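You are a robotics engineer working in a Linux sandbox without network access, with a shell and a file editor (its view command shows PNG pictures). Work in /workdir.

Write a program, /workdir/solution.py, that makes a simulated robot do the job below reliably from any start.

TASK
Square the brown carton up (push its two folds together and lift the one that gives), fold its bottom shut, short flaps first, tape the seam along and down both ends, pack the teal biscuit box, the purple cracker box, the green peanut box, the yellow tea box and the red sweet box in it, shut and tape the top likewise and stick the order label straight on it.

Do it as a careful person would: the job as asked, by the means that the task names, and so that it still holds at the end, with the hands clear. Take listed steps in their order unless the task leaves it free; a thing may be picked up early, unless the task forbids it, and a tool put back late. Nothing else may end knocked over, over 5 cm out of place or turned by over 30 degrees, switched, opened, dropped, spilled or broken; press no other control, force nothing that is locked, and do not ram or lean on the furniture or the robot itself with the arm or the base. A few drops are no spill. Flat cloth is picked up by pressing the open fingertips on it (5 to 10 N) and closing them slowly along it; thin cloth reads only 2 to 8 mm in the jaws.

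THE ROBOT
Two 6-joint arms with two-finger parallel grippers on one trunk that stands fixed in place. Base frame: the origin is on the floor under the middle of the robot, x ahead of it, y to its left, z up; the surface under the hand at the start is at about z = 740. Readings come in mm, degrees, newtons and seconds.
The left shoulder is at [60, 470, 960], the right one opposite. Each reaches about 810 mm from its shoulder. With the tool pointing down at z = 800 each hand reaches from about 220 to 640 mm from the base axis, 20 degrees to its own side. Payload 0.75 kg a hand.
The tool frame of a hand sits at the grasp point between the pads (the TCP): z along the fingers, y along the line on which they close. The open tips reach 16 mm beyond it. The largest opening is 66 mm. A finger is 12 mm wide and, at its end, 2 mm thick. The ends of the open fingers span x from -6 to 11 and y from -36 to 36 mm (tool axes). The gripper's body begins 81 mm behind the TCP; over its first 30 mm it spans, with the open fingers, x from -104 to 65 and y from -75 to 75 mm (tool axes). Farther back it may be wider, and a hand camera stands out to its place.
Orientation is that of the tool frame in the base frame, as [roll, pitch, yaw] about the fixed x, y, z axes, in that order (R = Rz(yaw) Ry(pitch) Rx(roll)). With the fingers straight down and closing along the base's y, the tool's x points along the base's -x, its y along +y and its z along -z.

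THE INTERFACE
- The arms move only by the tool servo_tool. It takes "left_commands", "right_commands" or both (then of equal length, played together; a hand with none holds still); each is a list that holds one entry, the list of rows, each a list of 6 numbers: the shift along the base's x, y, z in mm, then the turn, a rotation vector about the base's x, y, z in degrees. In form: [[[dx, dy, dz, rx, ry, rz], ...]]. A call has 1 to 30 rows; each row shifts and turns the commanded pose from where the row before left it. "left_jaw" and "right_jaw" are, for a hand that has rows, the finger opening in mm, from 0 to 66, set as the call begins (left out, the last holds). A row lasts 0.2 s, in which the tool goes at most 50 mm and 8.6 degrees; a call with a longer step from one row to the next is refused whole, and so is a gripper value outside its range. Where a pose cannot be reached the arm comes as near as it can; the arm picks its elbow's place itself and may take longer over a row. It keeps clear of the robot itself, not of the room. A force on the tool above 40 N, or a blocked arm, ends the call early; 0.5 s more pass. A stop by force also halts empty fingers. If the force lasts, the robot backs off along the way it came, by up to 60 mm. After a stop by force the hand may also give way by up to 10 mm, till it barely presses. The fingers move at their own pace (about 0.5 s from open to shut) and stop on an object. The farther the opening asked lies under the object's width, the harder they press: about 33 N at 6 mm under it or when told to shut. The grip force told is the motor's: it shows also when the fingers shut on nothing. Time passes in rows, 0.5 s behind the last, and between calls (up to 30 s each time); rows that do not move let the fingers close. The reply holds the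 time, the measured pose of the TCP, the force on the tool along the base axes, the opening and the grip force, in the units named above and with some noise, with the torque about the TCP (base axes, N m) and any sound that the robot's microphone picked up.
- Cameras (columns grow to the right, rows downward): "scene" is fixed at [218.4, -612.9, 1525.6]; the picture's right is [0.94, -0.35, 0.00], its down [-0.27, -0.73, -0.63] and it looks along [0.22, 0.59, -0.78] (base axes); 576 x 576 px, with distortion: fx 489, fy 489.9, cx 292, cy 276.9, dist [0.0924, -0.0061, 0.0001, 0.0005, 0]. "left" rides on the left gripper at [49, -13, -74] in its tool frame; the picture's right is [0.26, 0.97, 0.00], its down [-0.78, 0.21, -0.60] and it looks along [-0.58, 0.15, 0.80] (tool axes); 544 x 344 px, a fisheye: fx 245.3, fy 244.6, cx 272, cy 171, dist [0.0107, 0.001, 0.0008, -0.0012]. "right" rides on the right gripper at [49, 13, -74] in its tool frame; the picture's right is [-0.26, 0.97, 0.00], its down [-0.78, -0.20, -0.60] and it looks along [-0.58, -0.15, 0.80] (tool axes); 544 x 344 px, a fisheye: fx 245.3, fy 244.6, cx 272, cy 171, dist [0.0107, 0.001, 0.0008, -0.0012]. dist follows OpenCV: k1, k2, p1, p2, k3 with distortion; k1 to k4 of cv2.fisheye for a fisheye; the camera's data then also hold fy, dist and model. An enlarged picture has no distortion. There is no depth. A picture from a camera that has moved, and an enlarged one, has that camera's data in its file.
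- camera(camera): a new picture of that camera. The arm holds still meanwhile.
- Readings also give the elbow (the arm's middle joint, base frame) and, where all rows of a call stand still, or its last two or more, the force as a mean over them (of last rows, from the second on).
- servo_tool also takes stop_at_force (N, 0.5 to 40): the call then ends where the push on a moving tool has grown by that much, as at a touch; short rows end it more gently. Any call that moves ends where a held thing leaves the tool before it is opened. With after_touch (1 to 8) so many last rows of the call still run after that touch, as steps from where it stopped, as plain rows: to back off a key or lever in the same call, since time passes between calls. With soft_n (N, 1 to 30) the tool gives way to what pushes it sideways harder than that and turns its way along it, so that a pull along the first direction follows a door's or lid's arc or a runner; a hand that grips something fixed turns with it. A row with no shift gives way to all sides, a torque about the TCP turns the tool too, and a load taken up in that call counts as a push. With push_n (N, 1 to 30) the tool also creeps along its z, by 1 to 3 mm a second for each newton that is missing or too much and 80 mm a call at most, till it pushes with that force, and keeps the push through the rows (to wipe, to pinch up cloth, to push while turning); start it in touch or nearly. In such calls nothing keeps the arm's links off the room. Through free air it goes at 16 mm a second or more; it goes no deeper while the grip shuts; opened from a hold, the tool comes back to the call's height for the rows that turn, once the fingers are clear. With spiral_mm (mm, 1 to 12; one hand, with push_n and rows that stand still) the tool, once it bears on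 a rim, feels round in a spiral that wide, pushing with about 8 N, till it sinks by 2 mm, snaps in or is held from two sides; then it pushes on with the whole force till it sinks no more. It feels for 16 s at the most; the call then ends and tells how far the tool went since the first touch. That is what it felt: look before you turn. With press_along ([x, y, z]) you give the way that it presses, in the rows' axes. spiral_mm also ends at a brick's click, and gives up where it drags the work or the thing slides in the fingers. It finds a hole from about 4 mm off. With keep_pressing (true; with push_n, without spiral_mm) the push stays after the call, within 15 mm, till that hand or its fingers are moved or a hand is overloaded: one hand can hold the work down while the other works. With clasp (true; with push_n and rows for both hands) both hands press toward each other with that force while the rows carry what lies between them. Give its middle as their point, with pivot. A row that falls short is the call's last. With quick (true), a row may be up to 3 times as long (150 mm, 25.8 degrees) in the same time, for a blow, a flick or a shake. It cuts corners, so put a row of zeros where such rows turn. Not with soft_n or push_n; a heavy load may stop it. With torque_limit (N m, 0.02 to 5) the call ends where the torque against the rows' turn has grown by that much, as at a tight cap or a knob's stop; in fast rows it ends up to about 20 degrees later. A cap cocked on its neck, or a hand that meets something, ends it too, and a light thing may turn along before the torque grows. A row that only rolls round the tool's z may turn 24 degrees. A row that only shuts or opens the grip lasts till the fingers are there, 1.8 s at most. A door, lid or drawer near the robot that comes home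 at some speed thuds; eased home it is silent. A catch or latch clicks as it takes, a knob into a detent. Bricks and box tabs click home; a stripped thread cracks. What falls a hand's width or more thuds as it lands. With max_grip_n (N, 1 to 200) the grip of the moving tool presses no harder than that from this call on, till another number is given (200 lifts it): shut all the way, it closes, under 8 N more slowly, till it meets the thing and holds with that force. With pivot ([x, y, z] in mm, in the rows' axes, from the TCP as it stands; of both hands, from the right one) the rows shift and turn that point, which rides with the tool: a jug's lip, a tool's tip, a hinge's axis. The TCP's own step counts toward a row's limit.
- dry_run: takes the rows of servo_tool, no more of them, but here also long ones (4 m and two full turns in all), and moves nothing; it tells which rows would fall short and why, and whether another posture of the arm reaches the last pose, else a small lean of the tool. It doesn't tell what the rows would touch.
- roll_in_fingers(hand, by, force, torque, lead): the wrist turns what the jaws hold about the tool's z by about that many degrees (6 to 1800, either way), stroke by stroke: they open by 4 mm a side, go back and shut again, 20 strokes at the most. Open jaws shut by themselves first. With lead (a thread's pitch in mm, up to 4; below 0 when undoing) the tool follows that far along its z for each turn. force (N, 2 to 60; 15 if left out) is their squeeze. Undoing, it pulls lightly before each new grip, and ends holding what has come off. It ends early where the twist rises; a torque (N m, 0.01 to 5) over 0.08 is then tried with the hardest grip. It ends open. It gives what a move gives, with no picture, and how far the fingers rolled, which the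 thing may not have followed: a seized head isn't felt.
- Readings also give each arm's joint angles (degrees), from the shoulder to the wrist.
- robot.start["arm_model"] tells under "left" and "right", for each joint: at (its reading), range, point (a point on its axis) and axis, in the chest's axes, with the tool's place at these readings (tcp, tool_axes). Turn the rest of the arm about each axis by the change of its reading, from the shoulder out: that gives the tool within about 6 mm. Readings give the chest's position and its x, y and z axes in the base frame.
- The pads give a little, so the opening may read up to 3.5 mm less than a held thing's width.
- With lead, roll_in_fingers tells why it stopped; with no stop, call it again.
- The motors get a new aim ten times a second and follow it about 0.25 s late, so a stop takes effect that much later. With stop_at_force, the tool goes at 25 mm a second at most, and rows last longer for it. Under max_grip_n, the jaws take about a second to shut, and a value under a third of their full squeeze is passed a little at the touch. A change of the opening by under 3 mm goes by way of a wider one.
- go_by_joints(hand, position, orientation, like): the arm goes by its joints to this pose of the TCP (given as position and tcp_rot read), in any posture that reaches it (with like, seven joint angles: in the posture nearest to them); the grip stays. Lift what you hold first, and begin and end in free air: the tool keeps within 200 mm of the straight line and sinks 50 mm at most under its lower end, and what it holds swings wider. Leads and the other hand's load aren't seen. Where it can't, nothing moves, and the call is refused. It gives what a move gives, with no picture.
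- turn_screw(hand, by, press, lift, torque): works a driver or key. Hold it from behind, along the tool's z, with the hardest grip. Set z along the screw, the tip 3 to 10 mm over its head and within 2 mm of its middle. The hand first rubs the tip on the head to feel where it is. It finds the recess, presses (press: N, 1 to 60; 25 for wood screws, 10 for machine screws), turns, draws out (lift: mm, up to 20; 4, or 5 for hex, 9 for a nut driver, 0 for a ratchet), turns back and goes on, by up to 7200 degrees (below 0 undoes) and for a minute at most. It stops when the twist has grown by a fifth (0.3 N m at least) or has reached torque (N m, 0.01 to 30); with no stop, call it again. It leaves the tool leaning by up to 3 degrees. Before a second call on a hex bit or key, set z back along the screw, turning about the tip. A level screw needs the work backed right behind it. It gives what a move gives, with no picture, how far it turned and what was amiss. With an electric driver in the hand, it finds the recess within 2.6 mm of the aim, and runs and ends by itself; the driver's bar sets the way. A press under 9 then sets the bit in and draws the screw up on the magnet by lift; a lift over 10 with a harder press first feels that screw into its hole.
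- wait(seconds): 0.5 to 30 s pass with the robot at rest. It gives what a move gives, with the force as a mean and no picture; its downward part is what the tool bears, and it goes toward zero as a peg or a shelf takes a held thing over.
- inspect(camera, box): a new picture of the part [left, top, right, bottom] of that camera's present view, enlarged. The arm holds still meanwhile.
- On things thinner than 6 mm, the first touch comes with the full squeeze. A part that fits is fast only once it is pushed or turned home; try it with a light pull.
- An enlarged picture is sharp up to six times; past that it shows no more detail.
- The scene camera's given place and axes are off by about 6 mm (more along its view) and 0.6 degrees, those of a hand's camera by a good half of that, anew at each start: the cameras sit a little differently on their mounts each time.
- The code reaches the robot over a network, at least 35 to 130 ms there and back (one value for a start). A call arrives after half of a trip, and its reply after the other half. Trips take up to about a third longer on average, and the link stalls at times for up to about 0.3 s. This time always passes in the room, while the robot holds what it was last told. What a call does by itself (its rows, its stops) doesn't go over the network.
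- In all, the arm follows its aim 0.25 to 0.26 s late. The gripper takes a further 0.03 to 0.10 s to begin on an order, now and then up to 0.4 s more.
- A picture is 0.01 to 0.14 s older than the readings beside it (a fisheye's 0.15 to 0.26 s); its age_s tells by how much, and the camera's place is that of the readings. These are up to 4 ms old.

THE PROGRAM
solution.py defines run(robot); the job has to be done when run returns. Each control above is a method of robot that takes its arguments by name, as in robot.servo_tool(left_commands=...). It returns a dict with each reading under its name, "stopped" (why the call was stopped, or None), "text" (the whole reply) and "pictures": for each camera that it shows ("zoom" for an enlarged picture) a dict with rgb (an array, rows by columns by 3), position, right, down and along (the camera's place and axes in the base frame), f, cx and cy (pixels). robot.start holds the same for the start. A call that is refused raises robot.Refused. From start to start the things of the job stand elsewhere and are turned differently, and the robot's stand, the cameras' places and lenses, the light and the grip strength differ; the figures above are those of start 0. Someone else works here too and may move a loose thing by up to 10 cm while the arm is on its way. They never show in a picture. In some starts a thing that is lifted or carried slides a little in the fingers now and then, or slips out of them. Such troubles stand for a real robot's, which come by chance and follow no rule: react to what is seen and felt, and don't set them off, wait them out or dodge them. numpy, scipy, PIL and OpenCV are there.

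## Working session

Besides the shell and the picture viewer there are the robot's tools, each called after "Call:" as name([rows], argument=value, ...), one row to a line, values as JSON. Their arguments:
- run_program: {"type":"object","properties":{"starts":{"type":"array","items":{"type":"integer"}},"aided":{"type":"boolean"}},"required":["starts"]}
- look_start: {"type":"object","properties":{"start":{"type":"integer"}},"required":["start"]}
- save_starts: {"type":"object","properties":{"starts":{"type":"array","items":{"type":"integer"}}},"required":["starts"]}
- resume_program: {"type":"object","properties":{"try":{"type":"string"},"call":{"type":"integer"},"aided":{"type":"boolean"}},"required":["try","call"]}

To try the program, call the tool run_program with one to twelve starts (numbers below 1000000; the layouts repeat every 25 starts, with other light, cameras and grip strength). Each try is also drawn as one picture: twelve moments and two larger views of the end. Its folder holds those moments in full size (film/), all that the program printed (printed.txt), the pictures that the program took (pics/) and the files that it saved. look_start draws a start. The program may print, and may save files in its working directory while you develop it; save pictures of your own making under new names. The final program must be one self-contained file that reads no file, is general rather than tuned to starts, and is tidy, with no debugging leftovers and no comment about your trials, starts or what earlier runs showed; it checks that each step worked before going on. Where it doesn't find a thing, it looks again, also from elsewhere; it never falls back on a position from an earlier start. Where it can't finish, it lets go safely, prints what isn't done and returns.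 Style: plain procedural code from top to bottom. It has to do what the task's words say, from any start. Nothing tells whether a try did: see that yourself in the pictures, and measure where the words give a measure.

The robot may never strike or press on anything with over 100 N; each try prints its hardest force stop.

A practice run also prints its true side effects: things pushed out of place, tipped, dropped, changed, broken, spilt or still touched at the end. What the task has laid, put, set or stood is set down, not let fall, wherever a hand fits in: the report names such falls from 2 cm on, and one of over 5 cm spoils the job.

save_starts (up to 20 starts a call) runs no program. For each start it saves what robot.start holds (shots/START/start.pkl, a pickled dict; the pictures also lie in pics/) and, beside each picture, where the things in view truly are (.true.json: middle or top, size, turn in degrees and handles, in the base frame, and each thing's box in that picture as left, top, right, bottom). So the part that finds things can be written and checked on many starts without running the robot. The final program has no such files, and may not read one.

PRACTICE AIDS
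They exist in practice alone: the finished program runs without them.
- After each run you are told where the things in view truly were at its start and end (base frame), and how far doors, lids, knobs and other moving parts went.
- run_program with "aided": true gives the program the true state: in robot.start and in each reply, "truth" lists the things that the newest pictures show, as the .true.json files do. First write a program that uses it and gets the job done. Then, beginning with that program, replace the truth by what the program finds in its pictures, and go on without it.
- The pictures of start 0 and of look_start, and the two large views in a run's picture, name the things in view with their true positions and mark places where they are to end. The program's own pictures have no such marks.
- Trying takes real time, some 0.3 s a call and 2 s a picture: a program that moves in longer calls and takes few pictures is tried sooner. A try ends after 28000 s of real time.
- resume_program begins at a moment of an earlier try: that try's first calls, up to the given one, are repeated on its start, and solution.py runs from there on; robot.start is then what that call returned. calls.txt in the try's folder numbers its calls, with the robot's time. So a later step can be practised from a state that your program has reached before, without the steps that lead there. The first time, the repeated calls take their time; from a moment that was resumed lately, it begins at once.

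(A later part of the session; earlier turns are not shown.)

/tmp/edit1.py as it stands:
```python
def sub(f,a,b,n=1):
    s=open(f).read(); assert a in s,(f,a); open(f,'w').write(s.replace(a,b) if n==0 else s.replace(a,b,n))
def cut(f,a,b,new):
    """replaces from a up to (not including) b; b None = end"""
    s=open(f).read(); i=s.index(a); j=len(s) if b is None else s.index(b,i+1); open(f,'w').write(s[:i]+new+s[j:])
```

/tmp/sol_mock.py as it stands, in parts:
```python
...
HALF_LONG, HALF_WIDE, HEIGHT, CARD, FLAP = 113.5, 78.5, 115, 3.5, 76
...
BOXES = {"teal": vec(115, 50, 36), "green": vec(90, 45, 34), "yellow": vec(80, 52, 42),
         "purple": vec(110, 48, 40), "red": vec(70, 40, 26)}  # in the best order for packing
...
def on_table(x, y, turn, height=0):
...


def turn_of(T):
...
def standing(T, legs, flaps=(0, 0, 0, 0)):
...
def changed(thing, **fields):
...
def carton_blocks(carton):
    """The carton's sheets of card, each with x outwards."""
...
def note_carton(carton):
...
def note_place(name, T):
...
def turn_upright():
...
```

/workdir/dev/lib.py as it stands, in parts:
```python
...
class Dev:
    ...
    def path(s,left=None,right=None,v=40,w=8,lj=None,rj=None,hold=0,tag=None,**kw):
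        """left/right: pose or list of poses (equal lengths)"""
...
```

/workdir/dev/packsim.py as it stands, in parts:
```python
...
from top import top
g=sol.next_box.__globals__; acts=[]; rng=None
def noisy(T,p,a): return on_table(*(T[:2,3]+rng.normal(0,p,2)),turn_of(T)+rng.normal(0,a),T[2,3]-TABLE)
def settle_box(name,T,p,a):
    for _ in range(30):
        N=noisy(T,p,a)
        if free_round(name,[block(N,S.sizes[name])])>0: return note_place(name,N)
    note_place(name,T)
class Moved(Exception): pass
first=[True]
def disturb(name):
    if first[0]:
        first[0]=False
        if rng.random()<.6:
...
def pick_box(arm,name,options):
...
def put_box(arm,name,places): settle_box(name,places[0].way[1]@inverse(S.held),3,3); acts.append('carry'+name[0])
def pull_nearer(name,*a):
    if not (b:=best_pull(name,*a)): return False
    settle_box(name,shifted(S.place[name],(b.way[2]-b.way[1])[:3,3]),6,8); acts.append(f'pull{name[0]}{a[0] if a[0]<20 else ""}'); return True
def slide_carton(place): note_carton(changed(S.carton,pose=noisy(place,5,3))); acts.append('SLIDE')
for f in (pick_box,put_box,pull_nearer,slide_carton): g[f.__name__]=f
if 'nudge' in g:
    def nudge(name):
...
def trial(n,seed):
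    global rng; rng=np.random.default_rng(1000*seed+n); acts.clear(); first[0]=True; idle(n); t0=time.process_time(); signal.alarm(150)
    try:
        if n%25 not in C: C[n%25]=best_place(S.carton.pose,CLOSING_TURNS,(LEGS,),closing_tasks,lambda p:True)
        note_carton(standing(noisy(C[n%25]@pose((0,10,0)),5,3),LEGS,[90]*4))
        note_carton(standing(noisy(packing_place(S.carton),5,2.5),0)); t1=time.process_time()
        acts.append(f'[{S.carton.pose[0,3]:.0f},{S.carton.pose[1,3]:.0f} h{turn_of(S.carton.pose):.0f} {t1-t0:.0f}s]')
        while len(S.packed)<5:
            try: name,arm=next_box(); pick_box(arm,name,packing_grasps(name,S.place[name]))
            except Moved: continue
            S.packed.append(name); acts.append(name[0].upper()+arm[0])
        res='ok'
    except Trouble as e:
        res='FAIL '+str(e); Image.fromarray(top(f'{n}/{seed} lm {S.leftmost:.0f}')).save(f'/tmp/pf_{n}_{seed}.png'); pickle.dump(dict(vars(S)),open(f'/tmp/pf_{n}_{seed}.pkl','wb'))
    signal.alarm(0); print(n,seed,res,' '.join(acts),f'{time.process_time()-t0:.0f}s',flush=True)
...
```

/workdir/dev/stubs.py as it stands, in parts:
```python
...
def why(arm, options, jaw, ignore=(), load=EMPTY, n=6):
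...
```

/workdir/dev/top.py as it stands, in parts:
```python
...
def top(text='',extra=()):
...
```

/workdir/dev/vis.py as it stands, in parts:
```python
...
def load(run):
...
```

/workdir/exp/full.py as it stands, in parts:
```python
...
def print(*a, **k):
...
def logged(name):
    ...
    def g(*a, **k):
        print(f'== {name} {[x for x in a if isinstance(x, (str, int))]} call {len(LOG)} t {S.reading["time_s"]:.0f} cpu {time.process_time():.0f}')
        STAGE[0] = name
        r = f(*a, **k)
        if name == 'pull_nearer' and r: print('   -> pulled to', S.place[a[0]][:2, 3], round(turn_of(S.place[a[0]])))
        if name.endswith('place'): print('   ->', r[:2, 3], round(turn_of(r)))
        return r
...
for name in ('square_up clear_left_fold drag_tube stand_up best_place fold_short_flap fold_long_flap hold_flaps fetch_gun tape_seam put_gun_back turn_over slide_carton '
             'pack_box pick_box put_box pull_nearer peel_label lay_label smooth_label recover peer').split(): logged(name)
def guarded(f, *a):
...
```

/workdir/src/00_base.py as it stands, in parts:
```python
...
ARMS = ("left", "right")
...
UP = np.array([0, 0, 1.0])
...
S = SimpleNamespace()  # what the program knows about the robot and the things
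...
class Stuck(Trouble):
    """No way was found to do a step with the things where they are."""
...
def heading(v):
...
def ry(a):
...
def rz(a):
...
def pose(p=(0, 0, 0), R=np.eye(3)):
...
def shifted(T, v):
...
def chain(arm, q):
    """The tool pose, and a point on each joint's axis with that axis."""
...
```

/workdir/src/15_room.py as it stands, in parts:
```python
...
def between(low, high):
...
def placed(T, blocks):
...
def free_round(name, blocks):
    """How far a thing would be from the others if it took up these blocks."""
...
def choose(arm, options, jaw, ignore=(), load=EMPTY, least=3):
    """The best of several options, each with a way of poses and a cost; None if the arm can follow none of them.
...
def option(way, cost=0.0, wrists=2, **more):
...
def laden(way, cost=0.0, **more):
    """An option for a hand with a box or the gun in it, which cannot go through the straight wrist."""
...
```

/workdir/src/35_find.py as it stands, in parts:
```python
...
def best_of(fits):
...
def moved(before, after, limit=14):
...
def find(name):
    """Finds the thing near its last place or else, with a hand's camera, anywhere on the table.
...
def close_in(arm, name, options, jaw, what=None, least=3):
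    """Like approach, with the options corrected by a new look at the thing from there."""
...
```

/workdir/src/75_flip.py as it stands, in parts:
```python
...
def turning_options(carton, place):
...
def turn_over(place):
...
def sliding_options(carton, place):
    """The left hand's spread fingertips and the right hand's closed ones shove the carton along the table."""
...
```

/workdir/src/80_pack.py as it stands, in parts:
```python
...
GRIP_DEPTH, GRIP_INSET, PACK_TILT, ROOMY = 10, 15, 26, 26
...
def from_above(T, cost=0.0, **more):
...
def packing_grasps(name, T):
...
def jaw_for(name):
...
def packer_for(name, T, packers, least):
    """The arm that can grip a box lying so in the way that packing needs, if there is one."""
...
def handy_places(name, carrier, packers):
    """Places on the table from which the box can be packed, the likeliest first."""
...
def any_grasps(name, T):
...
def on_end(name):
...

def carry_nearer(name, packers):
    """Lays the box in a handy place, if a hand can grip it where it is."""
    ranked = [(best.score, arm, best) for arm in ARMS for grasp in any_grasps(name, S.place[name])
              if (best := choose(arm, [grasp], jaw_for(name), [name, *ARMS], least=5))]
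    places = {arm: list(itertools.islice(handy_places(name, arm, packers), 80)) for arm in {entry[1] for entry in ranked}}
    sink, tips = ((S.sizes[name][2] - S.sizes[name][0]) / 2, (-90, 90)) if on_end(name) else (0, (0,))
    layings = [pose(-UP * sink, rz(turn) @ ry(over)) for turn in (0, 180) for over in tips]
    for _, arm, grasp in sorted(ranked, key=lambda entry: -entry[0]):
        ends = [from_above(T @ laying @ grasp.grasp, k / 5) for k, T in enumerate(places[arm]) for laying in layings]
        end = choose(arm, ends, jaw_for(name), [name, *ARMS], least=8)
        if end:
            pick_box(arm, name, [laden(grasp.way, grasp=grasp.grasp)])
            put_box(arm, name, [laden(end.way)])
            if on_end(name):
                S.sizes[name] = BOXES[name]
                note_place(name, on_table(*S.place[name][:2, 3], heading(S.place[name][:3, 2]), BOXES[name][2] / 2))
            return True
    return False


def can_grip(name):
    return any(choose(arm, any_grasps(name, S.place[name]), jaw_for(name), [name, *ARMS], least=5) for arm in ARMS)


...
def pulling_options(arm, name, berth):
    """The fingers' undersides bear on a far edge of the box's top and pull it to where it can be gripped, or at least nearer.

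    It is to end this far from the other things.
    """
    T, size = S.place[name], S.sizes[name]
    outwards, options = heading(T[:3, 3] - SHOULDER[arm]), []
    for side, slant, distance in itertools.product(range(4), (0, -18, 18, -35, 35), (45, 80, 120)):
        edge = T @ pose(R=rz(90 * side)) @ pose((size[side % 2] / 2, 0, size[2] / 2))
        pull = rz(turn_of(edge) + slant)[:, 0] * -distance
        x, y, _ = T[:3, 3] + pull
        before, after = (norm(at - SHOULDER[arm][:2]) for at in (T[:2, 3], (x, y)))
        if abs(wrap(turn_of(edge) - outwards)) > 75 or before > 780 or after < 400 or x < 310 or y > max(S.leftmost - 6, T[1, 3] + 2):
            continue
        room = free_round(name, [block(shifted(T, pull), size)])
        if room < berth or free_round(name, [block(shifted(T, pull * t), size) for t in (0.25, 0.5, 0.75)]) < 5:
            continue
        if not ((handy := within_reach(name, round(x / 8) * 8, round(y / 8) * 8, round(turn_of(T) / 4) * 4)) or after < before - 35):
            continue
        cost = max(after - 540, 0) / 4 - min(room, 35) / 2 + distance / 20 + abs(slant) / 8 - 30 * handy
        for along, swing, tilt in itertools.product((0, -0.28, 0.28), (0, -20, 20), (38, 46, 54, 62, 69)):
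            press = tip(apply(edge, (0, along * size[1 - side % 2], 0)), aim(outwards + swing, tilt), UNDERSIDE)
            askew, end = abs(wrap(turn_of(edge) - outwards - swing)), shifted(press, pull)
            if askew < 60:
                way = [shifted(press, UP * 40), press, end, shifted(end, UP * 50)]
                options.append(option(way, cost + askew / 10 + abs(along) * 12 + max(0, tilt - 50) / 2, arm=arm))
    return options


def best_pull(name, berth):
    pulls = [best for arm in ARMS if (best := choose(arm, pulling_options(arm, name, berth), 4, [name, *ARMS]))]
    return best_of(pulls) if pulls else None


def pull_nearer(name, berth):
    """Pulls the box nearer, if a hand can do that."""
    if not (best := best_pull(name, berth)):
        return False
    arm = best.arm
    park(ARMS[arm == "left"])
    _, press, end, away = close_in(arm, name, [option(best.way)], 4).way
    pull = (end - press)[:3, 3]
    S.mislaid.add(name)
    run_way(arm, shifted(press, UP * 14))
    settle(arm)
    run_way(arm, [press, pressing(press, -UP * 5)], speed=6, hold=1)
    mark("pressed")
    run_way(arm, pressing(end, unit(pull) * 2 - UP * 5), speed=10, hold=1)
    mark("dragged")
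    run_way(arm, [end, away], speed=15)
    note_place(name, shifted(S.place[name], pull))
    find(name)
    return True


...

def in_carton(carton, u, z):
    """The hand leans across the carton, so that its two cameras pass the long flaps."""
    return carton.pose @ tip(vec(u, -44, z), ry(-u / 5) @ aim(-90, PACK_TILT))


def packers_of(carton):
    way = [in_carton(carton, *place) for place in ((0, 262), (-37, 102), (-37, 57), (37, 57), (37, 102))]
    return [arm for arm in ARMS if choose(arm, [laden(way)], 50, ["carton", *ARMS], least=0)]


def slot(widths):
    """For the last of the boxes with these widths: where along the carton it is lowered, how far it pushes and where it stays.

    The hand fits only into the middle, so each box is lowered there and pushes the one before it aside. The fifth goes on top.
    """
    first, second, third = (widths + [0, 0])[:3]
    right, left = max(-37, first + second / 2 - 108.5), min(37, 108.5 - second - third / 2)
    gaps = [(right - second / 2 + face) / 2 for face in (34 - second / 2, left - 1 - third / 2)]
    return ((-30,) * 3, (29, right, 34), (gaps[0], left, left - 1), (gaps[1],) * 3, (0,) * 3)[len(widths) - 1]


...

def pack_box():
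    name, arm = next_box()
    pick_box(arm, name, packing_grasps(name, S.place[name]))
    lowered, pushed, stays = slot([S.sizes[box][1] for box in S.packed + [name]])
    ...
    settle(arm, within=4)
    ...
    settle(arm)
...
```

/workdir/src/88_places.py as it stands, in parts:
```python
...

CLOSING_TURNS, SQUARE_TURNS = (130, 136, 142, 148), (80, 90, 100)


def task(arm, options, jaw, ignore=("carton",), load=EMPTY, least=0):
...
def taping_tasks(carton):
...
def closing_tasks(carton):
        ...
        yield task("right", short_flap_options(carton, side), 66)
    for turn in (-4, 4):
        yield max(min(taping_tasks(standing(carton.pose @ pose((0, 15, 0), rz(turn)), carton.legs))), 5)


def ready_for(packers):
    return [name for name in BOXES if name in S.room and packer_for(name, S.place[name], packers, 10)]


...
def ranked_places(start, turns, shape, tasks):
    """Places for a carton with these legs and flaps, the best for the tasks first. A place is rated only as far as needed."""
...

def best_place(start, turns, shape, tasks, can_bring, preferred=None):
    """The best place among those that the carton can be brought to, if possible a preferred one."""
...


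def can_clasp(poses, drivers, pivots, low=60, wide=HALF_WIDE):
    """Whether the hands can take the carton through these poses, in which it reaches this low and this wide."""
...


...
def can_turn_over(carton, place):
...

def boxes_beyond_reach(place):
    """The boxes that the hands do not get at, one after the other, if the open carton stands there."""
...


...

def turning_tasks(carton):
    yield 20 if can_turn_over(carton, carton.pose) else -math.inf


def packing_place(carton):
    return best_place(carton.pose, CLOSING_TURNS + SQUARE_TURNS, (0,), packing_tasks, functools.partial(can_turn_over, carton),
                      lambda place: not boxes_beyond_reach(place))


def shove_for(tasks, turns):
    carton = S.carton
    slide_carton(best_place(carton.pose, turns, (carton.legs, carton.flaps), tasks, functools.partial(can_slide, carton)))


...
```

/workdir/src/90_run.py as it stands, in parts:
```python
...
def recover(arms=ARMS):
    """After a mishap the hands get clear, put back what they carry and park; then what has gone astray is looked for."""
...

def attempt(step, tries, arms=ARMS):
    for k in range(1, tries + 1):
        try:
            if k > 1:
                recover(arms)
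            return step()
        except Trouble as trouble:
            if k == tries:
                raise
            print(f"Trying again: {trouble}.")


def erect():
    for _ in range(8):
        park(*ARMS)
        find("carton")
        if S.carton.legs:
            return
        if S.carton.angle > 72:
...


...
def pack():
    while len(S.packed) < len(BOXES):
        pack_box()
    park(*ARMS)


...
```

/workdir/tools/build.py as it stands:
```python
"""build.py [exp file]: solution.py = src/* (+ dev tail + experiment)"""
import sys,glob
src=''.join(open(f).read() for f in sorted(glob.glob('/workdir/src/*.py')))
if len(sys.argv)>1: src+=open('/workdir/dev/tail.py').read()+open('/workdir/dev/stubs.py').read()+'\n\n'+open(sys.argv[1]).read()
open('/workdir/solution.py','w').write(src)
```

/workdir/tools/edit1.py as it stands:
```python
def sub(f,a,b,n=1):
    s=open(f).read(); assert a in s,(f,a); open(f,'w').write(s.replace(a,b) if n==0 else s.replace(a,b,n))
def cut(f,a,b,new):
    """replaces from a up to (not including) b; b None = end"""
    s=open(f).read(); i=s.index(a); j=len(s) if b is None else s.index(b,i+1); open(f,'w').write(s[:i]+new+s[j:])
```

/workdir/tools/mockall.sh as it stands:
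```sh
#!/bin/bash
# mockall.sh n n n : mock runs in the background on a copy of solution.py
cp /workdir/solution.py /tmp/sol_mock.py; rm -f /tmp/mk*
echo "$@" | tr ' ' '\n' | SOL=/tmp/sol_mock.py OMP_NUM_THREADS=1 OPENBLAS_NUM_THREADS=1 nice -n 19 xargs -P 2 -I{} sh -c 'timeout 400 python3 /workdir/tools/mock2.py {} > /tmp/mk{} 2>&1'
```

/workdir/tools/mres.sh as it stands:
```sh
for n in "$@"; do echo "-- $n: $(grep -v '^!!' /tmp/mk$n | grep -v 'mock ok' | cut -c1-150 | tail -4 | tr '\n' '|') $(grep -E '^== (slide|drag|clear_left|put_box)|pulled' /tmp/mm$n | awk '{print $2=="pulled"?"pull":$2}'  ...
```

View /workdir/view/m.png

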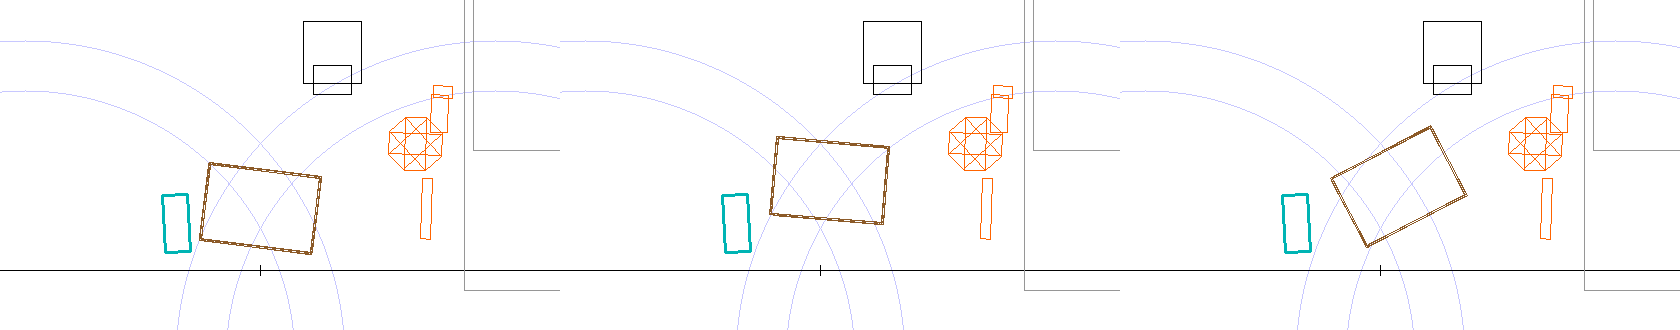

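```bash
cd /workdir; python3 - <<'E'
exec(open('/workdir/tools/edit1.py').read())
f='src/80_pack.py'
sub(f,'after < 400','after < 330')
cut(f,'def carry_nearer','def can_grip','''def carrying(name, packers):
    """The move that lays the box in a handy place, if a hand can grip it where it is."""
    ranked = [(best.score, arm, best) for arm in ARMS for grasp in any_grasps(name, S.place[name])
              if (best := choose(arm, [grasp], jaw_for(name), [name, *ARMS], least=5))]
    places = {arm: list(itertools.islice(handy_places(name, arm, packers), 80)) for arm in {entry[1] for entry in ranked}}
    sink, tips = ((S.sizes[name][2] - S.sizes[name][0]) / 2, (-90, 90)) if on_end(name) else (0, (0,))
    layings = [pose(-UP * sink, rz(turn) @ ry(over)) for turn in (0, 180) for over in tips]
    for _, arm, grasp in sorted(ranked, key=lambda entry: -entry[0]):
        ends = [from_above(T @ laying @ grasp.grasp, k / 5) for k, T in enumerate(places[arm]) for laying in layings]
        if end := choose(arm, ends, jaw_for(name), [name, *ARMS], least=8):
            return functools.partial(carry_box, arm, name, laden(grasp.way, grasp=grasp.grasp), laden(end.way))
    return None


def carry_box(arm, name, grasp, end):
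    pick_box(arm, name, [grasp])
    put_box(arm, name, [end])
    if on_end(name):
        S.sizes[name] = BOXES[name]
        note_place(name, on_table(*S.place[name][:2, 3], heading(S.place[name][:3, 2]), BOXES[name][2] / 2))


''')
cut(f,'def best_pull','    pull = (end - press)','''def pulling(name, berth):
    """The move that pulls the box nearer, if a hand can do that."""
    pulls = [best for arm in ARMS if (best := choose(arm, pulling_options(arm, name, berth), 4, [name, *ARMS]))]
    return functools.partial(pull_box, best_of(pulls).arm, name, best_of(pulls).way) if pulls else None


def pull_box(arm, name, way):
    park(ARMS[arm == "left"])
    _, press, end, away = close_in(arm, name, [option(way)], 4).way
''')
cut(f,'''    return True


def next_box''','def in_carton','''

def next_move(packers):
    """Packs the next box or else makes one easier to get at, if that can be done. The smallest box is kept for the top."""
    names = [name for name in BOXES if name not in S.packed]
    for group, berth in ((names[:-1], ROOMY), (names[-1:], ROOMY), (names, 8)) if packers else ():
        for name in group:
            if not on_end(name) and (arm := packer_for(name, S.place[name], packers, 10)):
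                return functools.partial(pack_box, arm, name)
        awkward = [name for name in group if on_end(name) or not packer_for(name, S.place[name], ARMS, 10)]
        moves = itertools.chain((carrying(name, packers) for name in group if berth == ROOMY),
                                (carrying(name, ARMS) for name in awkward if berth == ROOMY), (pulling(name, berth) for name in awkward))
        if found := next(filter(None, moves), None):
            return found
    return None


''')
cut(f,'def packers_of','def slot','''def packers_of(carton, least=-math.inf):
    way = [in_carton(carton, *place) for place in ((0, 262), (-37, 102), (-37, 57), (37, 57), (37, 102))]
    return [arm for arm in ARMS if task(arm, [laden(way)], 50) > least]


''')
sub(f,'''def pack_box():
    name, arm = next_box()
''','''def pack_box(arm, name):
''')
f='src/88_places.py'
cut(f,'def best_place','def can_clasp','''def best_place(start, turns, shape, tasks, can_bring, preferred=lambda place: True, insist=False):
    """The best place that the carton can be brought to: a preferred one, if that is among the better of the clearly different ones."""
    tried = []
    for place in ranked_places(start, turns, shape, tasks):
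        if all(moved(place, other, 32) for other in tried) and can_bring(place):
            if preferred(place):
                return place
            tried.append(place)
            if len(tried) == (40 if insist else 12):
                break
    if insist or not tried:
        raise Stuck("there is no good place for the carton")
    return tried[0]


''')
cut(f,'def boxes_beyond_reach','def turning_tasks','''@contextlib.contextmanager
def open_carton_at(place):
    """For a while the room is taken to be as it would be with the open carton there."""
    noted, S.room = S.room, {**S.room, "carton": carton_blocks(standing(place, 0))}
    try:
        yield
    finally:
        S.room = noted


def all_within_reach(place):
    """Whether the hands get at all the boxes, one after the other, if the open carton stands there."""
    with open_carton_at(place):
        while name := next((name for name in BOXES if name in S.room and (can_grip(name) or pulling(name, ROOMY))), None):
            del S.room[name]
        return not BOXES.keys() & S.room.keys()


def packing_goes_on(place):
    with open_carton_at(place):
        return next_move(packers_of(standing(place, 0), SURE))


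def reaching_tasks(carton):
    packers = packers_of(carton, SURE)
    yield 15 + 5 * len(packers) + 10 * len(ready_for(packers)) if packers else -math.inf


''')
sub(f,'''functools.partial(can_turn_over, carton),
                      lambda place: not boxes_beyond_reach(place))''','''functools.partial(can_turn_over, carton),
                      all_within_reach)''')
sub(f,'''def shove_for(tasks, turns):
    carton = S.carton
    slide_carton(best_place(carton.pose, turns, (carton.legs, carton.flaps), tasks, functools.partial(can_slide, carton)))''',
'''def shove_for(tasks, turns, *wishes):
    carton = S.carton
    slide_carton(best_place(carton.pose, turns, (carton.legs, carton.flaps), tasks, functools.partial(can_slide, carton), *wishes))''')
sub(f,'CLOSING_TURNS, SQUARE_TURNS = (130, 136, 142, 148), (80, 90, 100)','CLOSING_TURNS, SQUARE_TURNS = (130, 136, 142, 148), (80, 90, 100)\nSURE = 12  # a task with this score can still be done if the carton ends up a little off')
sub(f,'''    for turn in (-4, 4):
        yield max(min(taping_tasks(standing(carton.pose @ pose((0, 15, 0), rz(turn)), carton.legs))), 5)
''','''    for turn in (-4, 4):
        drawn = standing(carton.pose @ pose((0, 15, 0), rz(turn)), carton.legs, [90] * 4)
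        drivers = (turning_options if carton.legs else sliding_options)(drawn, drawn.pose)[1]
        yield max(min(taping_tasks(standing(drawn.pose, carton.legs))), 5)
        yield max(task("left", [changed(o, way=o.way[:2], cost=0) for o in drivers], 60, least=3) + 6, 4)
''')
f='src/90_run.py'
sub(f,'''    while len(S.packed) < len(BOXES):
        pack_box()
    park(*ARMS)
''','''    for _ in range(30):
        if len(S.packed) == len(BOXES):
            return park(*ARMS)
        if step := next_move(packers_of(S.carton)):
            step()
        else:
            shove_for(reaching_tasks, SQUARE_TURNS + (118, 136), packing_goes_on, True)
    raise Stuck("the hands cannot get at the remaining boxes")
''')
cut(f,'def attempt','def erect','''def attempt(step, tries, arms=ARMS):
    """If no way is found, the things may not be where they were noted; they are looked for once more."""
    stuck = 0
    for k in range(1, tries + 1):
        try:
            if k > 1:
                recover(arms)
            return step()
        except Trouble as trouble:
            if isinstance(trouble, Stuck):
                stuck += 1
                S.mislaid |= S.room.keys() & {*BOXES, "carton"}
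            if k == tries or stuck == 3:
                raise
            print(f"Trying again: {trouble}.")


''')
f='exp/full.py'
sub(f,"'pack_box pick_box put_box pull_nearer","'pack_box pick_box put_box pull_box")
sub(f,"if name == 'pull_nearer' and r: print('   -> pulled to', S.place[a[0]][:2, 3], round(turn_of(S.place[a[0]])))","if name == 'pull_box': print('   -> pulled to', S.place[a[1]][:2, 3], round(turn_of(S.place[a[1]])))")
f='dev/packsim.py'
cut(f,'def pull_nearer','def slide_carton','''def pull_box(arm,name,way):
    settle_box(name,shifted(S.place[name],(way[2]-way[1])[:3,3]),6,8); acts.append(f'pull{name[0]}')
def pack_box(arm,name):
    pick_box(arm,name,packing_grasps(name,S.place[name])); S.packed.append(name); acts.append(name[0].upper()+arm[0])
def park(*a): pass
''')
sub(f,'(pick_box,put_box,pull_nearer,slide_carton)','(pick_box,put_box,pull_box,pack_box,park,slide_carton)')
sub(f,'sol.next_box','sol.next_move')
cut(f,'            try: name,arm=next_box()',"        res='ok'",'''            try: pack()
            except Moved: continue
''')
sub(f,"        note_carton(standing(noisy(packing_place","        if not can_turn_over(S.carton,S.carton.pose): acts.append(f'NOTURN{S.carton.pose[:2,3].round()}h{turn_of(S.carton.pose):.0f}')\n        note_carton(standing(noisy(packing_place")
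E
sed -n '/^def pull_box/,/^def next_move/p' src/80_pack.py | tail -12
rm -f /tmp/pf_*; export OMP_NUM_THREADS=1 OPENBLAS_NUM_THREADS=1; (timeout 570 python3 dev/packsim.py 2/0 4/0 22/0 $(for n in 0 6 8 10 12 14 16 18 20 24; do echo $n/1; done) > /tmp/ps0 2>&1 & timeout 570 python3 dev/packsim.py $(for n in $(seq 1 2 23); do echo $n/1; done) > /tmp/ps1 2>&1; wait); cat /tmp/ps0 /tmp/ps1 | sort -n | cut -c1-170
```

```text
    run_way(arm, shifted(press, UP * 14))
    settle(arm)
    run_way(arm, [press, pressing(press, -UP * 5)], speed=6, hold=1)
    mark("pressed")
    run_way(arm, pressing(end, unit(pull) * 2 - UP * 5), speed=10, hold=1)
    mark("dragged")
    run_way(arm, [end, away], speed=15)
    note_place(name, shifted(S.place[name], pull))
    find(name)


def next_move(packers):
0 1 ok NOTURN[ 407. -120.]h147 [425,-129 h133 44s] MOVED carryt Tr carryg Gr carryp Pr pullr pullr carryr Rr SLIDE carryy Yr 51s
1 1 ok [421,-238 h135 19s] Tr Gr carryp Pr pully carryy Yr carryr Rr 20s
2 0 ok NOTURN[ 371. -101.]h147 [363,-1 h83 17s] MOVED Gl Pl pullt Tl pully Yl Rl 18s
3 1 ok [393,-230 h146 14s] MOVED Pr carryt Tr carryg Gr carryy Yr carryr Rr 16s
4 0 FAIL there is no good place for the carton NOTURN[366. -79.]h153 28s
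5 1 ok NOTURN[ 385. -139.]h140 [374,-5 h88 26s] MOVED Pl carryy Yl pullt carryt Tl pullg pullg Gl Rl 28s
6 1 ok [424,-147 h146 48s] MOVED carryt Tr carryy Yr carryp Pr carryr Rr SLIDE pullg Gr 53s
7 1 ok [379,-7 h91 26s] MOVED Gl Pl carryt Tl carryy Yl Rl 27s
8 1 ok NOTURN[ 387. -123.]h149 [383,-22 h82 31s] pullg pullr pullr carryr Rr SLIDE SLIDE Tl Gl Yl Pl 41s
9 1 ok NOTURN[ 393. -132.]h150 [375,-7 h83 26s] MOVED Tl Yl Pl pullg Gl Rl 26s
10 1 ok NOTURN[361. -96.]h147 [370,-7 h76 17s] MOVED Tl Yl Pl pullg Gl Rl 18s
11 1 ok NOTURN[ 364. -194.]h125 [397,-182 h91 18s] MOVED carryg Gr carryt Tr carryp Pr Rr SLIDE pully Yr 23s
12 1 ok NOTURN[ 407. -139.]h147 [383,-183 h131 30s] MOVED Tr carryg Gr carryy Yr carryp Pr carryr Rr 31s
13 1 ok [403,-207 h145 24s] MOVED carryt Tr carryp Pr pully carryy Yr carryr pullg carryg Gr Rr 26s
14 1 ok NOTURN[ 387. -142.]h149 [373,-9 h87 22s] Yl Pl carryt Tl carryg Gl carryr Rl 23s
15 1 ok NOTURN[ 383. -183.]h149 [401,-131 h130 36s] MOVED carryp Pr carryt Tr carryy Yr pullg Gr carryr Rr 37s
16 1 ok NOTURN[ 384. -134.]h151 [380,-8 h88 26s] Yl Pl carryt Tl pullg Gl carryr Rl 28s
17 1 ok [400,-147 h138 32s] Tr carryp Pr pullg carryg Gr pullr pully carryy Yr carryr Rr 34s
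18 1 ok [398,-173 h145 39s] MOVED Tr carryy Yr carryp Pr pullg pullr carryr Rr SLIDE pullg Gr 44s
19 1 ok [419,-194 h143 36s] MOVED carryt Tr carryg Gr carryp Pr pully carryy Yr carryr Rr 37s
20 1 ok [372,-16 h92 26s] MOVED carryg pullt pullr SLIDE carryt Tr carryg Gr carryy Yr carryp Pr carryr Rr 33s
21 1 ok NOTURN[376. -91.]h142 [374,-15 h78 17s] MOVED Tl Yl Pl pullg Gl pullr Rl 18s
22 0 FAIL there is no good place for the carton NOTURN[ 363. -105.]h144 27s
23 1 ok [410,-234 h129 41s] MOVED Tr carryy Yr carryp Pr pullg pullg carryg Gr carryr Rr 44s
24 1 FAIL there is no good place for the carton NOTURN[387. -99.]h155 76s
```

```bash
cd /workdir; cat > /tmp/d4.py <<'E'
import sys; sys.path.insert(0,'/workdir/dev')
from sol import *
for k in ('4_0','22_0','24_1'):
    vars(S).update(pickle.load(open(f'/tmp/pf_{k}.pkl','rb'))); print(k,S.carton.legs,S.carton.pose[:2,3].round(),round(turn_of(S.carton.pose)))
    for place in (on_table(375,-10,80),on_table(415,-10,100)):
        poses,dr,pv=turning_options(S.carton,place)
        swept = [[b for b in placed(C, [between((-HALF_LONG, -105, -125), (HALF_LONG, 105, 0))])] for C in poses[1:-2]]
        print(' free',[round(free_round('carton',s)) for s in swept[:5]],task('left',dr,60),task('right',pv,0,least=3)); why('left',dr,60,['carton','right'],n=1); why('right',pv,0,['carton','left'],n=3)
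E
timeout 300 python3 /tmp/d4.py
```

```text
4_0 74 [366. -79.] 153
 free [-14, -12, 7, 11, 20] 22.64788558909836 -inf
    23: ease 22 q [  23   27  103 -117  -83 -147]..[ 87  40 133  91 -47 -28] bench 12 teal 16
    0: no path; reachable yynyyyyyyyyyyyyyyy
    1: no path; reachable yynyyyyyyyyyyyyyyy
    2: no path; reachable yynyyyyyyyyyyyyyyy
 free [-14, -9, -2, 8, 10] 22.68376204772415 -inf
    23: ease 14 q [  28   19  105  -98  -76 -161]..[ 87  40 134  91 -30 -28] bench 12
    0: no path; reachable yynyyyyyyyyyyyyyyy
    1: no path; reachable yynyyyyyyyyyyyyyyy
    2: no path; reachable yynyyyyyyyyyyyyyyy
22_0 74 [ 363. -105.] 144
 free [-10, -7, 0, 8, 8] 15.436587010019197 21.541853324132045
    23: ease 22 q [  23   27  103 -117  -83 -147]..[ 83  40 130  80 -39 -22] bench 12 teal 7
    1: ease 16 q [  11   10   60 -111  -89   -6]..[ 53  52 143  12 -42  66] 
    2: ease 16 q [  11   10   59 -111  -89   54]..[ 53  53 143  11 -42 126] 
    6: ease 9 q [16  4 33 47 13 17]..[ 44  60 136 150 102  76] 
 free [-10, -9, -5, 1, 7] 15.37082768754976 22.1486915198679
    26: ease 14 q [  28   19  102  -98  -76 -161]..[ 80  38 133 106 -30 -22] teal 7
    0: ease 23 q [ 13  16  59  60  31 -35]..[ 31  50 123 129  86  11] gun 12
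    1: ease 16 q [  11   19   60 -111  -89   16]..[ 30  52 125 -43 -43  66] 
    2: ease 20 q [  11   20   59   69   43 -104]..[ 29  53 124 137  89 -54] 
24_1 74 [387. -99.] 155
 free [4, 5, 8, 8, 8] 10.8249295661665 -inf
    22: ease 22 q [  23   30   96 -101  -83 -147]..[ 85  43 131  96 -48 -34] bench 13 purple 2 yellow 3
    0: no path; reachable yynyyyyyyyyyyyyyyy
    1: no path; reachable yynyyyyyyyyyyyyyyy
    2: no path; reachable yynyyyyyyyyyyyyyyy
 free [4, 5, 6, 8, 8] 12.360971527445852 -inf
    23: ease 14 q [  28   19   96  -98  -76 -161]..[ 85  43 133  96 -30 -34] bench 13 purple 5
    0: no path; reachable yynyyyyyyyyyyyyyyy
    1: no path; reachable yynyyyyyyyyyyyyyyy
    2: no path; reachable yynyyyyyyyyyyyyyyy
```

```bash
cd /workdir; python3 - <<'E'
exec(open('/workdir/tools/edit1.py').read())
cut('src/88_places.py','''        drawn = standing(''','def ready_for','''        drawn = standing(carton.pose @ pose((0, 15, 0), rz(turn)), carton.legs)
        yield max(min(taping_tasks(drawn)), 5)
        yield max(task("left", sliding_options(drawn, drawn.pose)[1], 60, least=3) + 6, 4)


''')
f='dev/packsim.py'
cut(f,"        if not can_turn_over(S.carton","        acts.append(f'[","""        acts.append(f'{S.carton.pose[:2,3].round()}h{turn_of(S.carton.pose):.0f}'); turn_upright(); t1=time.process_time()
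""")
sub(f,"def park(*a): pass","def park(*a): pass\ndef find(*a): pass\ndef turn_over(place): note_carton(standing(noisy(place,5,2.5),0))")
sub(f,"park,slide_carton)","park,slide_carton,find,turn_over)")
E
rm -f /tmp/pf_*; export OMP_NUM_THREADS=1 OPENBLAS_NUM_THREADS=1; (timeout 300 python3 dev/packsim.py 4/0 24/1 4/2 2/2 > /tmp/ps0 2>&1 & timeout 300 python3 dev/packsim.py 22/0 22/2 24/2 21/2 > /tmp/ps1 2>&1; wait); cat /tmp/ps0 /tmp/ps1 | sort -n | cut -c1-170
```

```text
2 2 ok [ 370. -105.]h148 [374,-5 h82 17s] MOVED Tl Gl Pl pully Yl Rl 18s
4 0 ok [366. -79.]h153 SLIDE [372,-9 h76 64s] MOVED Tl Gl Yl Pl carryr Rl 65s
4 2 ok [371. -75.]h150 SLIDE [383,-9 h81 65s] MOVED Tl Gl Yl Pl carryr Rl 65s
21 2 ok [ 369. -102.]h146 [380,-10 h79 17s] MOVED Tl Yl Pl pullg Gl pullr Rl 18s
22 0 ok [ 363. -105.]h144 SLIDE [380,-4 h79 62s] MOVED Tl Gl Yl Pl carryr Rl 63s
22 2 ok [ 383. -103.]h154 SLIDE [363,-12 h81 60s] Tl Gl Yl Pl carryr Rl 60s
24 1 ok [387. -99.]h155 SLIDE [374,-13 h89 120s] MOVED Gl Yl Pl pullt Tl pullr carryr Rl 122s
24 2 ok [395. -90.]h151 [370,-17 h90 23s] pullr pullt SLIDE Tl Gl Yl Pl SLIDE pullr Rl 30s
```

```bash
cd /workdir; python3 tools/build.py exp/full.py; python3 -m pyflakes solution.py 2>/dev/null | head; tools/mockall.sh 22 17 11 15; tools/mres.sh 22 17 11 15
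```

```text
-- 22: end 860.8 cpu 89 in smooth_label|  1 drag_tube 1 put_box 3 slide_carton 
-- 17: end 928.2 cpu 52 in smooth_label|  3 pull 4 put_box 1 slide_carton 
-- 11: end 922.2 cpu 45 in smooth_label|  1 drag_tube 1 pull 3 put_box 2 slide_carton 
-- 15: end 899.0 cpu 51 in smooth_label|  5 put_box 
```

Call:
run_program(starts=[163,164,166,167,170,171,172,174,155,165,161,168], aided=true)

```text
start 163: the program ran to its end; ended at 1193 s after 717 calls; force stops 0; side effects: green peanut box was let fall 2 cm into its place; picture: runs/083_start163/film.png
truly, at the start (base frame, mm): brown carton middle [419.0, -159.0, 742.0], turned -89.0 degrees; teal biscuit box middle [435.0, 18.0, 758.0], turned 0.0 degrees; brown carton inside top [369.0, -160.0, 818.0], turned -89.0 degrees; purple cracker box middle [403.0, 111.0, 760.0], turned -15.0 degrees; green peanut box middle [631.0, 95.0, 757.0], turned -106.0 degrees; yellow tea box middle [668.0, -180.0, 761.0], turned -98.0 degrees; red sweet box middle [536.0, 52.0, 753.0], turned -91.0 degrees; order label middle [626.0, -325.0, 815.0], turned -97.0 degrees; brown carton back bottom flap middle [327.0, -310.0, 751.0], turned to 0.0 degrees (shut 90.0, open 0.0); brown carton front bottom flap middle [325.0, -160.0, 742.0], turned to 0.0 degrees (shut 90.0, open 0.0); brown carton back wall middle [421.0, -309.0, 751.0], turned to 178.0 degrees (shut 90.0, open 0.0); brown carton left bottom flap middle [329.0, -125.0, 748.0], turned to 0.0 degrees (shut 90.0, open 0.0); brown carton left wall middle [419.0, -124.0, 748.0], turned to 2.0 degrees (shut 90.0, open 0.0); brown carton back top flap middle [514.0, -308.0, 751.0], turned to 0.0 degrees (shut 90.0, open 0.0); brown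 carton front top flap middle [513.0, -158.0, 742.0], turned to 0.0 degrees (shut 90.0, open 0.0); brown carton left top flap middle [509.0, -123.0, 748.0], turned to 0.0 degrees (shut 90.0, open 0.0)
truly, at the end (base frame, mm): brown carton middle [492.0, -83.0, 797.0], turned -70.0 degrees; brown carton inside top [419.0, -109.0, 748.0], turned -70.0 degrees; order label middle [390.0, -122.0, 855.0], turned 19.0 degrees; red tape gun middle [459.0, -523.0, 769.0], turned 6.0 degrees; brown carton right top flap middle [444.0, -181.0, 849.0], turned to 90.2 degrees (shut 90.0, open 0.0); brown carton right wall middle [458.0, -217.0, 797.0], turned to 88.0 degrees (shut 90.0, open 0.0); brown carton back top flap middle [385.0, -127.0, 853.0], turned to 90.3 degrees (shut 90.0, open 0.0); brown carton back wall middle [349.0, -140.0, 797.0], turned to 92.0 degrees (shut 90.0, open 0.0); blue towel middle [385.0, -745.0, 767.0], its own corners [[467.0, -712.0, 768.0], [392.0, -766.0, 752.0], [437.0, -832.0, 756.0], [357.0, -668.0, 748.0]], 21% lying open; white tray middle [389.0, -740.0, 754.0], turned -90.0 degrees; brown carton front top flap middle [456.0, -96.0, 853.0], turned to 90.2 degrees (shut 90.0, open 0.0)
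truly, parts that move: brown carton back bottom flap turns from 90 (shut) to 0 (open) degrees: 0 at the start, -6.7 to 90.5 on the way, 90 at the end; brown carton front bottom flap turns from 90 (shut) to 0 (open) degrees: 0 at the start, 0 to 90.5 on the way, 90 at the end; brown carton back wall turns from 90 (shut) to 0 (open) degrees: 178 at the start, 45 to 178 on the way, 92 at the end; brown carton left bottom flap turns from 90 (shut) to 0 (open) degrees: 0 at the start, 0 to 156.4 on the way, 89.7 at the end; brown carton left wall turns from 90 (shut) to 0 (open) degrees: 2 at the start, 2 to 135 on the way, 88 at the end; brown carton back top flap turns from 90 (shut) to 0 (open) degrees: 0 at the start, -0.7 to 90.3 on the way, 90.3 at the end; brown carton front top flap turns from 90 (shut) to 0 (open) degrees: 0 at the start, 0 to 90.3 on the way, 90.2 at the end; brown carton left top flap turns from 90 (shut) to 0 (open) degrees: 0 at the start, 0 to 144 on the way, 90 at the end
end 1192.2 cpu 116 in smooth_label

start 164: the program ran to its end; ended at 1502 s after 868 calls; force stops 7, the hardest at 48 N; side effects: none; picture: runs/083_start164/film.png
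truly, at the start (base frame, mm): brown carton middle [406.0, -42.0, 742.0], turned -106.0 degrees; teal biscuit box middle [354.0, 167.0, 758.0], turned -3.0 degrees; brown carton inside top [358.0, -29.0, 818.0], turned -106.0 degrees; purple cracker box middle [379.0, 254.0, 760.0], turned 11.0 degrees; green peanut box middle [602.0, 85.0, 757.0], turned 175.0 degrees; yellow tea box middle [520.0, 167.0, 761.0], turned 166.0 degrees; red sweet box middle [653.0, 234.0, 753.0], turned -80.0 degrees; order label middle [619.0, -205.0, 815.0], turned -97.0 degrees; brown carton back wall middle [366.0, -187.0, 751.0], turned to 178.0 degrees (shut 90.0, open 0.0); brown carton back top flap middle [456.0, -212.0, 751.0], turned to 0.0 degrees (shut 90.0, open 0.0); brown carton right wall middle [356.0, -221.0, 744.0], turned to 2.0 degrees (shut 90.0, open 0.0); brown carton back bottom flap middle [275.0, -161.0, 751.0], turned to 0.0 degrees (shut 90.0, open 0.0); brown carton left wall middle [415.0, -8.0, 748.0], turned to 2.0 degrees (shut 90.0, open 0.0); brown carton front top flap middle [496.0, -67.0, 742.0], turned to 0.0 degrees (shut 90.0, open 0.0); brown carton right top flap middle [443.0, -245.0, 744.0], turned to -0.0 degrees (shut 90.0, open 0.0); brown carton left top flap middle [502.0, -33.0, 748.0], turned to 0.0 degrees (shut 90.0, open 0.0)
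truly, at the end (base frame, mm): brown carton middle [373.0, -12.0, 797.0], turned -35.0 degrees; teal biscuit box middle [304.0, -61.0, 765.0], turned -125.0 degrees; purple cracker box middle [263.0, -28.0, 767.0], turned 55.0 degrees; green peanut box middle [357.0, -78.0, 763.0], turned -122.0 degrees; yellow tea box middle [411.0, -108.0, 768.0], turned -123.0 degrees; red sweet box middle [343.0, -62.0, 794.0], turned 61.0 degrees; order label middle [619.0, -205.0, 815.0], turned -97.0 degrees; brown carton back top flap middle [293.0, -137.0, 891.0], turned to 7.3 degrees (shut 90.0, open 0.0); brown carton back wall middle [290.0, -141.0, 797.0], turned to 92.2 degrees (shut 90.0, open 0.0); brown carton right top flap middle [422.0, -140.0, 887.0], turned to 1.5 degrees (shut 90.0, open 0.0); blue towel middle [386.0, -595.0, 767.0], its own corners [[467.0, -562.0, 768.0], [392.0, -616.0, 752.0], [437.0, -682.0, 756.0], [357.0, -518.0, 748.0]], 21% lying open; white tray middle [389.0, -590.0, 754.0], turned -90.0 degrees; brown carton right wall middle [423.0, -140.0, 797.0], turned to 87.8 degrees (shut 90.0, open 0.0); brown carton left top flap middle [240.0, -13.0, 887.0], turned to 1.2 degrees (shut 90.0, open 0.0); red tape gun middle [505.0, -381.0, 769.0], turned -3.0 degrees; brown carton back bottom flap middle [312.0, -110.0, 742.0], turned to 90.0 degrees (shut 90.0, open 0.0)
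truly, parts that move: brown carton back wall turns from 90 (shut) to 0 (open) degrees: 178 at the start, 45 to 178 on the way, 92.2 at the end; brown carton back top flap turns from 90 (shut) to 0 (open) degrees: 0 at the start, -1.3 to 18.5 on the way, 7.3 at the end; brown carton right wall turns from 90 (shut) to 0 (open) degrees: 2 at the start, 2 to 135 on the way, 87.8 at the end; brown carton back bottom flap turns from 90 (shut) to 0 (open) degrees: 0 at the start, -2.6 to 90.6 on the way, 90 at the end; brown carton left wall turns from 90 (shut) to 0 (open) degrees: 2 at the start, 2 to 92.9 on the way, 87.8 at the end; brown carton front top flap turns from 90 (shut) to 0 (open) degrees: 0 at the start, -0.9 to 2.5 on the way, -0.1 at the end; brown carton right top flap turns from 90 (shut) to 0 (open) degrees: -0 at the start, -0.1 to 2.3 on the way, 1.5 at the end; brown carton left top flap turns from 90 (shut) to 0 (open) degrees: 0 at the start, -0.1 to 2.5 on the way, 1.2 at the end
[41 t75 square_up] Trying again: the arms were stopped: stopped in row 5 (right hand): the force on the tool passed its limit at 48 N (the readings are from after the stop); the commanded pose is now the measured one.
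[63 t112 square_up] Trying again: the arms were stopped: stopped in row 5 (right hand): the force on the tool passed its limit at 47 N (the readings are from after the stop); the commanded pose is now the measured one.
[301 t577 pick_box] Trying again: the left hand cannot get at the teal box.
[480 t819 pick_box] Trying again: the left arm was stopped: stopped in row 4 (left hand): the held thing left the tool; the commanded pose is now the measured one.
[569 t950 fold_short_flap] Trying again: the right arm was stopped: stopped in row 16 (right hand): the force on the tool passed its limit at 45 N (the readings are from after the stop); the commanded pose is now the measured one.
[583 t972 fold_short_flap] Trying again: the right arm was stopped: stopped in row 15 (right hand): the force on the tool passed its limit at 46 N (the readings are from after the stop); the commanded pose is now the measured one.
[597 t993 fold_short_flap] Trying again: the right arm was stopped: stopped in row 16 (right hand): the force on the tool passed its limit at 43 N (the readings are from after the stop); the commanded pose is now the measured one.
[610 t1014 fold_short_flap] Trying again: the right arm was stopped: stopped in row 17 (right hand): the force on the tool passed its limit at 46 N (the readings are from after the stop); the commanded pose is now the measured one.
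[623 t1035 fold_short_flap] Trying again: the right arm was stopped: stopped in row 20 (right hand): the force on the tool passed its limit at 47 N (the readings are from after the stop); the commanded pose is now the measured one.
[645 t1073 slide_carton] Trying again: the carton is not where it was.
[708 t1198 peer] Trying again: the carton was not found.
[740 t1258 peer] Trying again: the carton was not found.
[772 t1318 peer] Trying again: the carton was not found.
[804 t1379 peer] Trying again: the carton was not found.
[836 t1440 peer] Trying again: the carton was not found.
FAILED in peer call 867 t 1501.5 Cap()

start 166: the program ran to its end; ended at 1497 s after 915 calls; force stops 1, the hardest at 40 N; side effects: order label is still touched; picture: runs/083_start166/film.png
truly, at the start (base frame, mm): brown carton middle [371.0, -7.0, 742.0], turned -88.0 degrees; teal biscuit box middle [328.0, 166.0, 758.0], turned -4.0 degrees; brown carton inside top [321.0, -9.0, 818.0], turned -88.0 degrees; purple cracker box middle [336.0, 264.0, 760.0], turned 1.0 degrees; green peanut box middle [578.0, 98.0, 757.0], turned -130.0 degrees; yellow tea box middle [555.0, 230.0, 761.0], turned 33.0 degrees; red sweet box middle [694.0, 201.0, 753.0], turned 122.0 degrees; order label middle [640.0, -134.0, 815.0], turned -93.0 degrees; brown carton back wall middle [377.0, -157.0, 751.0], turned to 178.0 degrees (shut 90.0, open 0.0); brown carton back bottom flap middle [283.0, -161.0, 751.0], turned to 0.0 degrees (shut 90.0, open 0.0); brown carton right bottom flap middle [288.0, -196.0, 744.0], turned to -0.0 degrees (shut 90.0, open 0.0); brown carton right wall middle [378.0, -192.0, 744.0], turned to 2.0 degrees (shut 90.0, open 0.0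); brown carton front bottom flap middle [277.0, -11.0, 742.0], turned to 0.0 degrees (shut 90.0, open 0.0); brown carton back top flap middle [470.0, -154.0, 751.0], turned to 0.0 degrees (shut 90.0, open 0.0); brown carton right top flap middle [468.0, -189.0, 744.0], turned to -0.0 degrees (shut 90.0, open 0.0); brown carton left bottom flap middle [280.0, 24.0, 748.0], turned to 0.0 degrees (shut 90.0, open 0.0)
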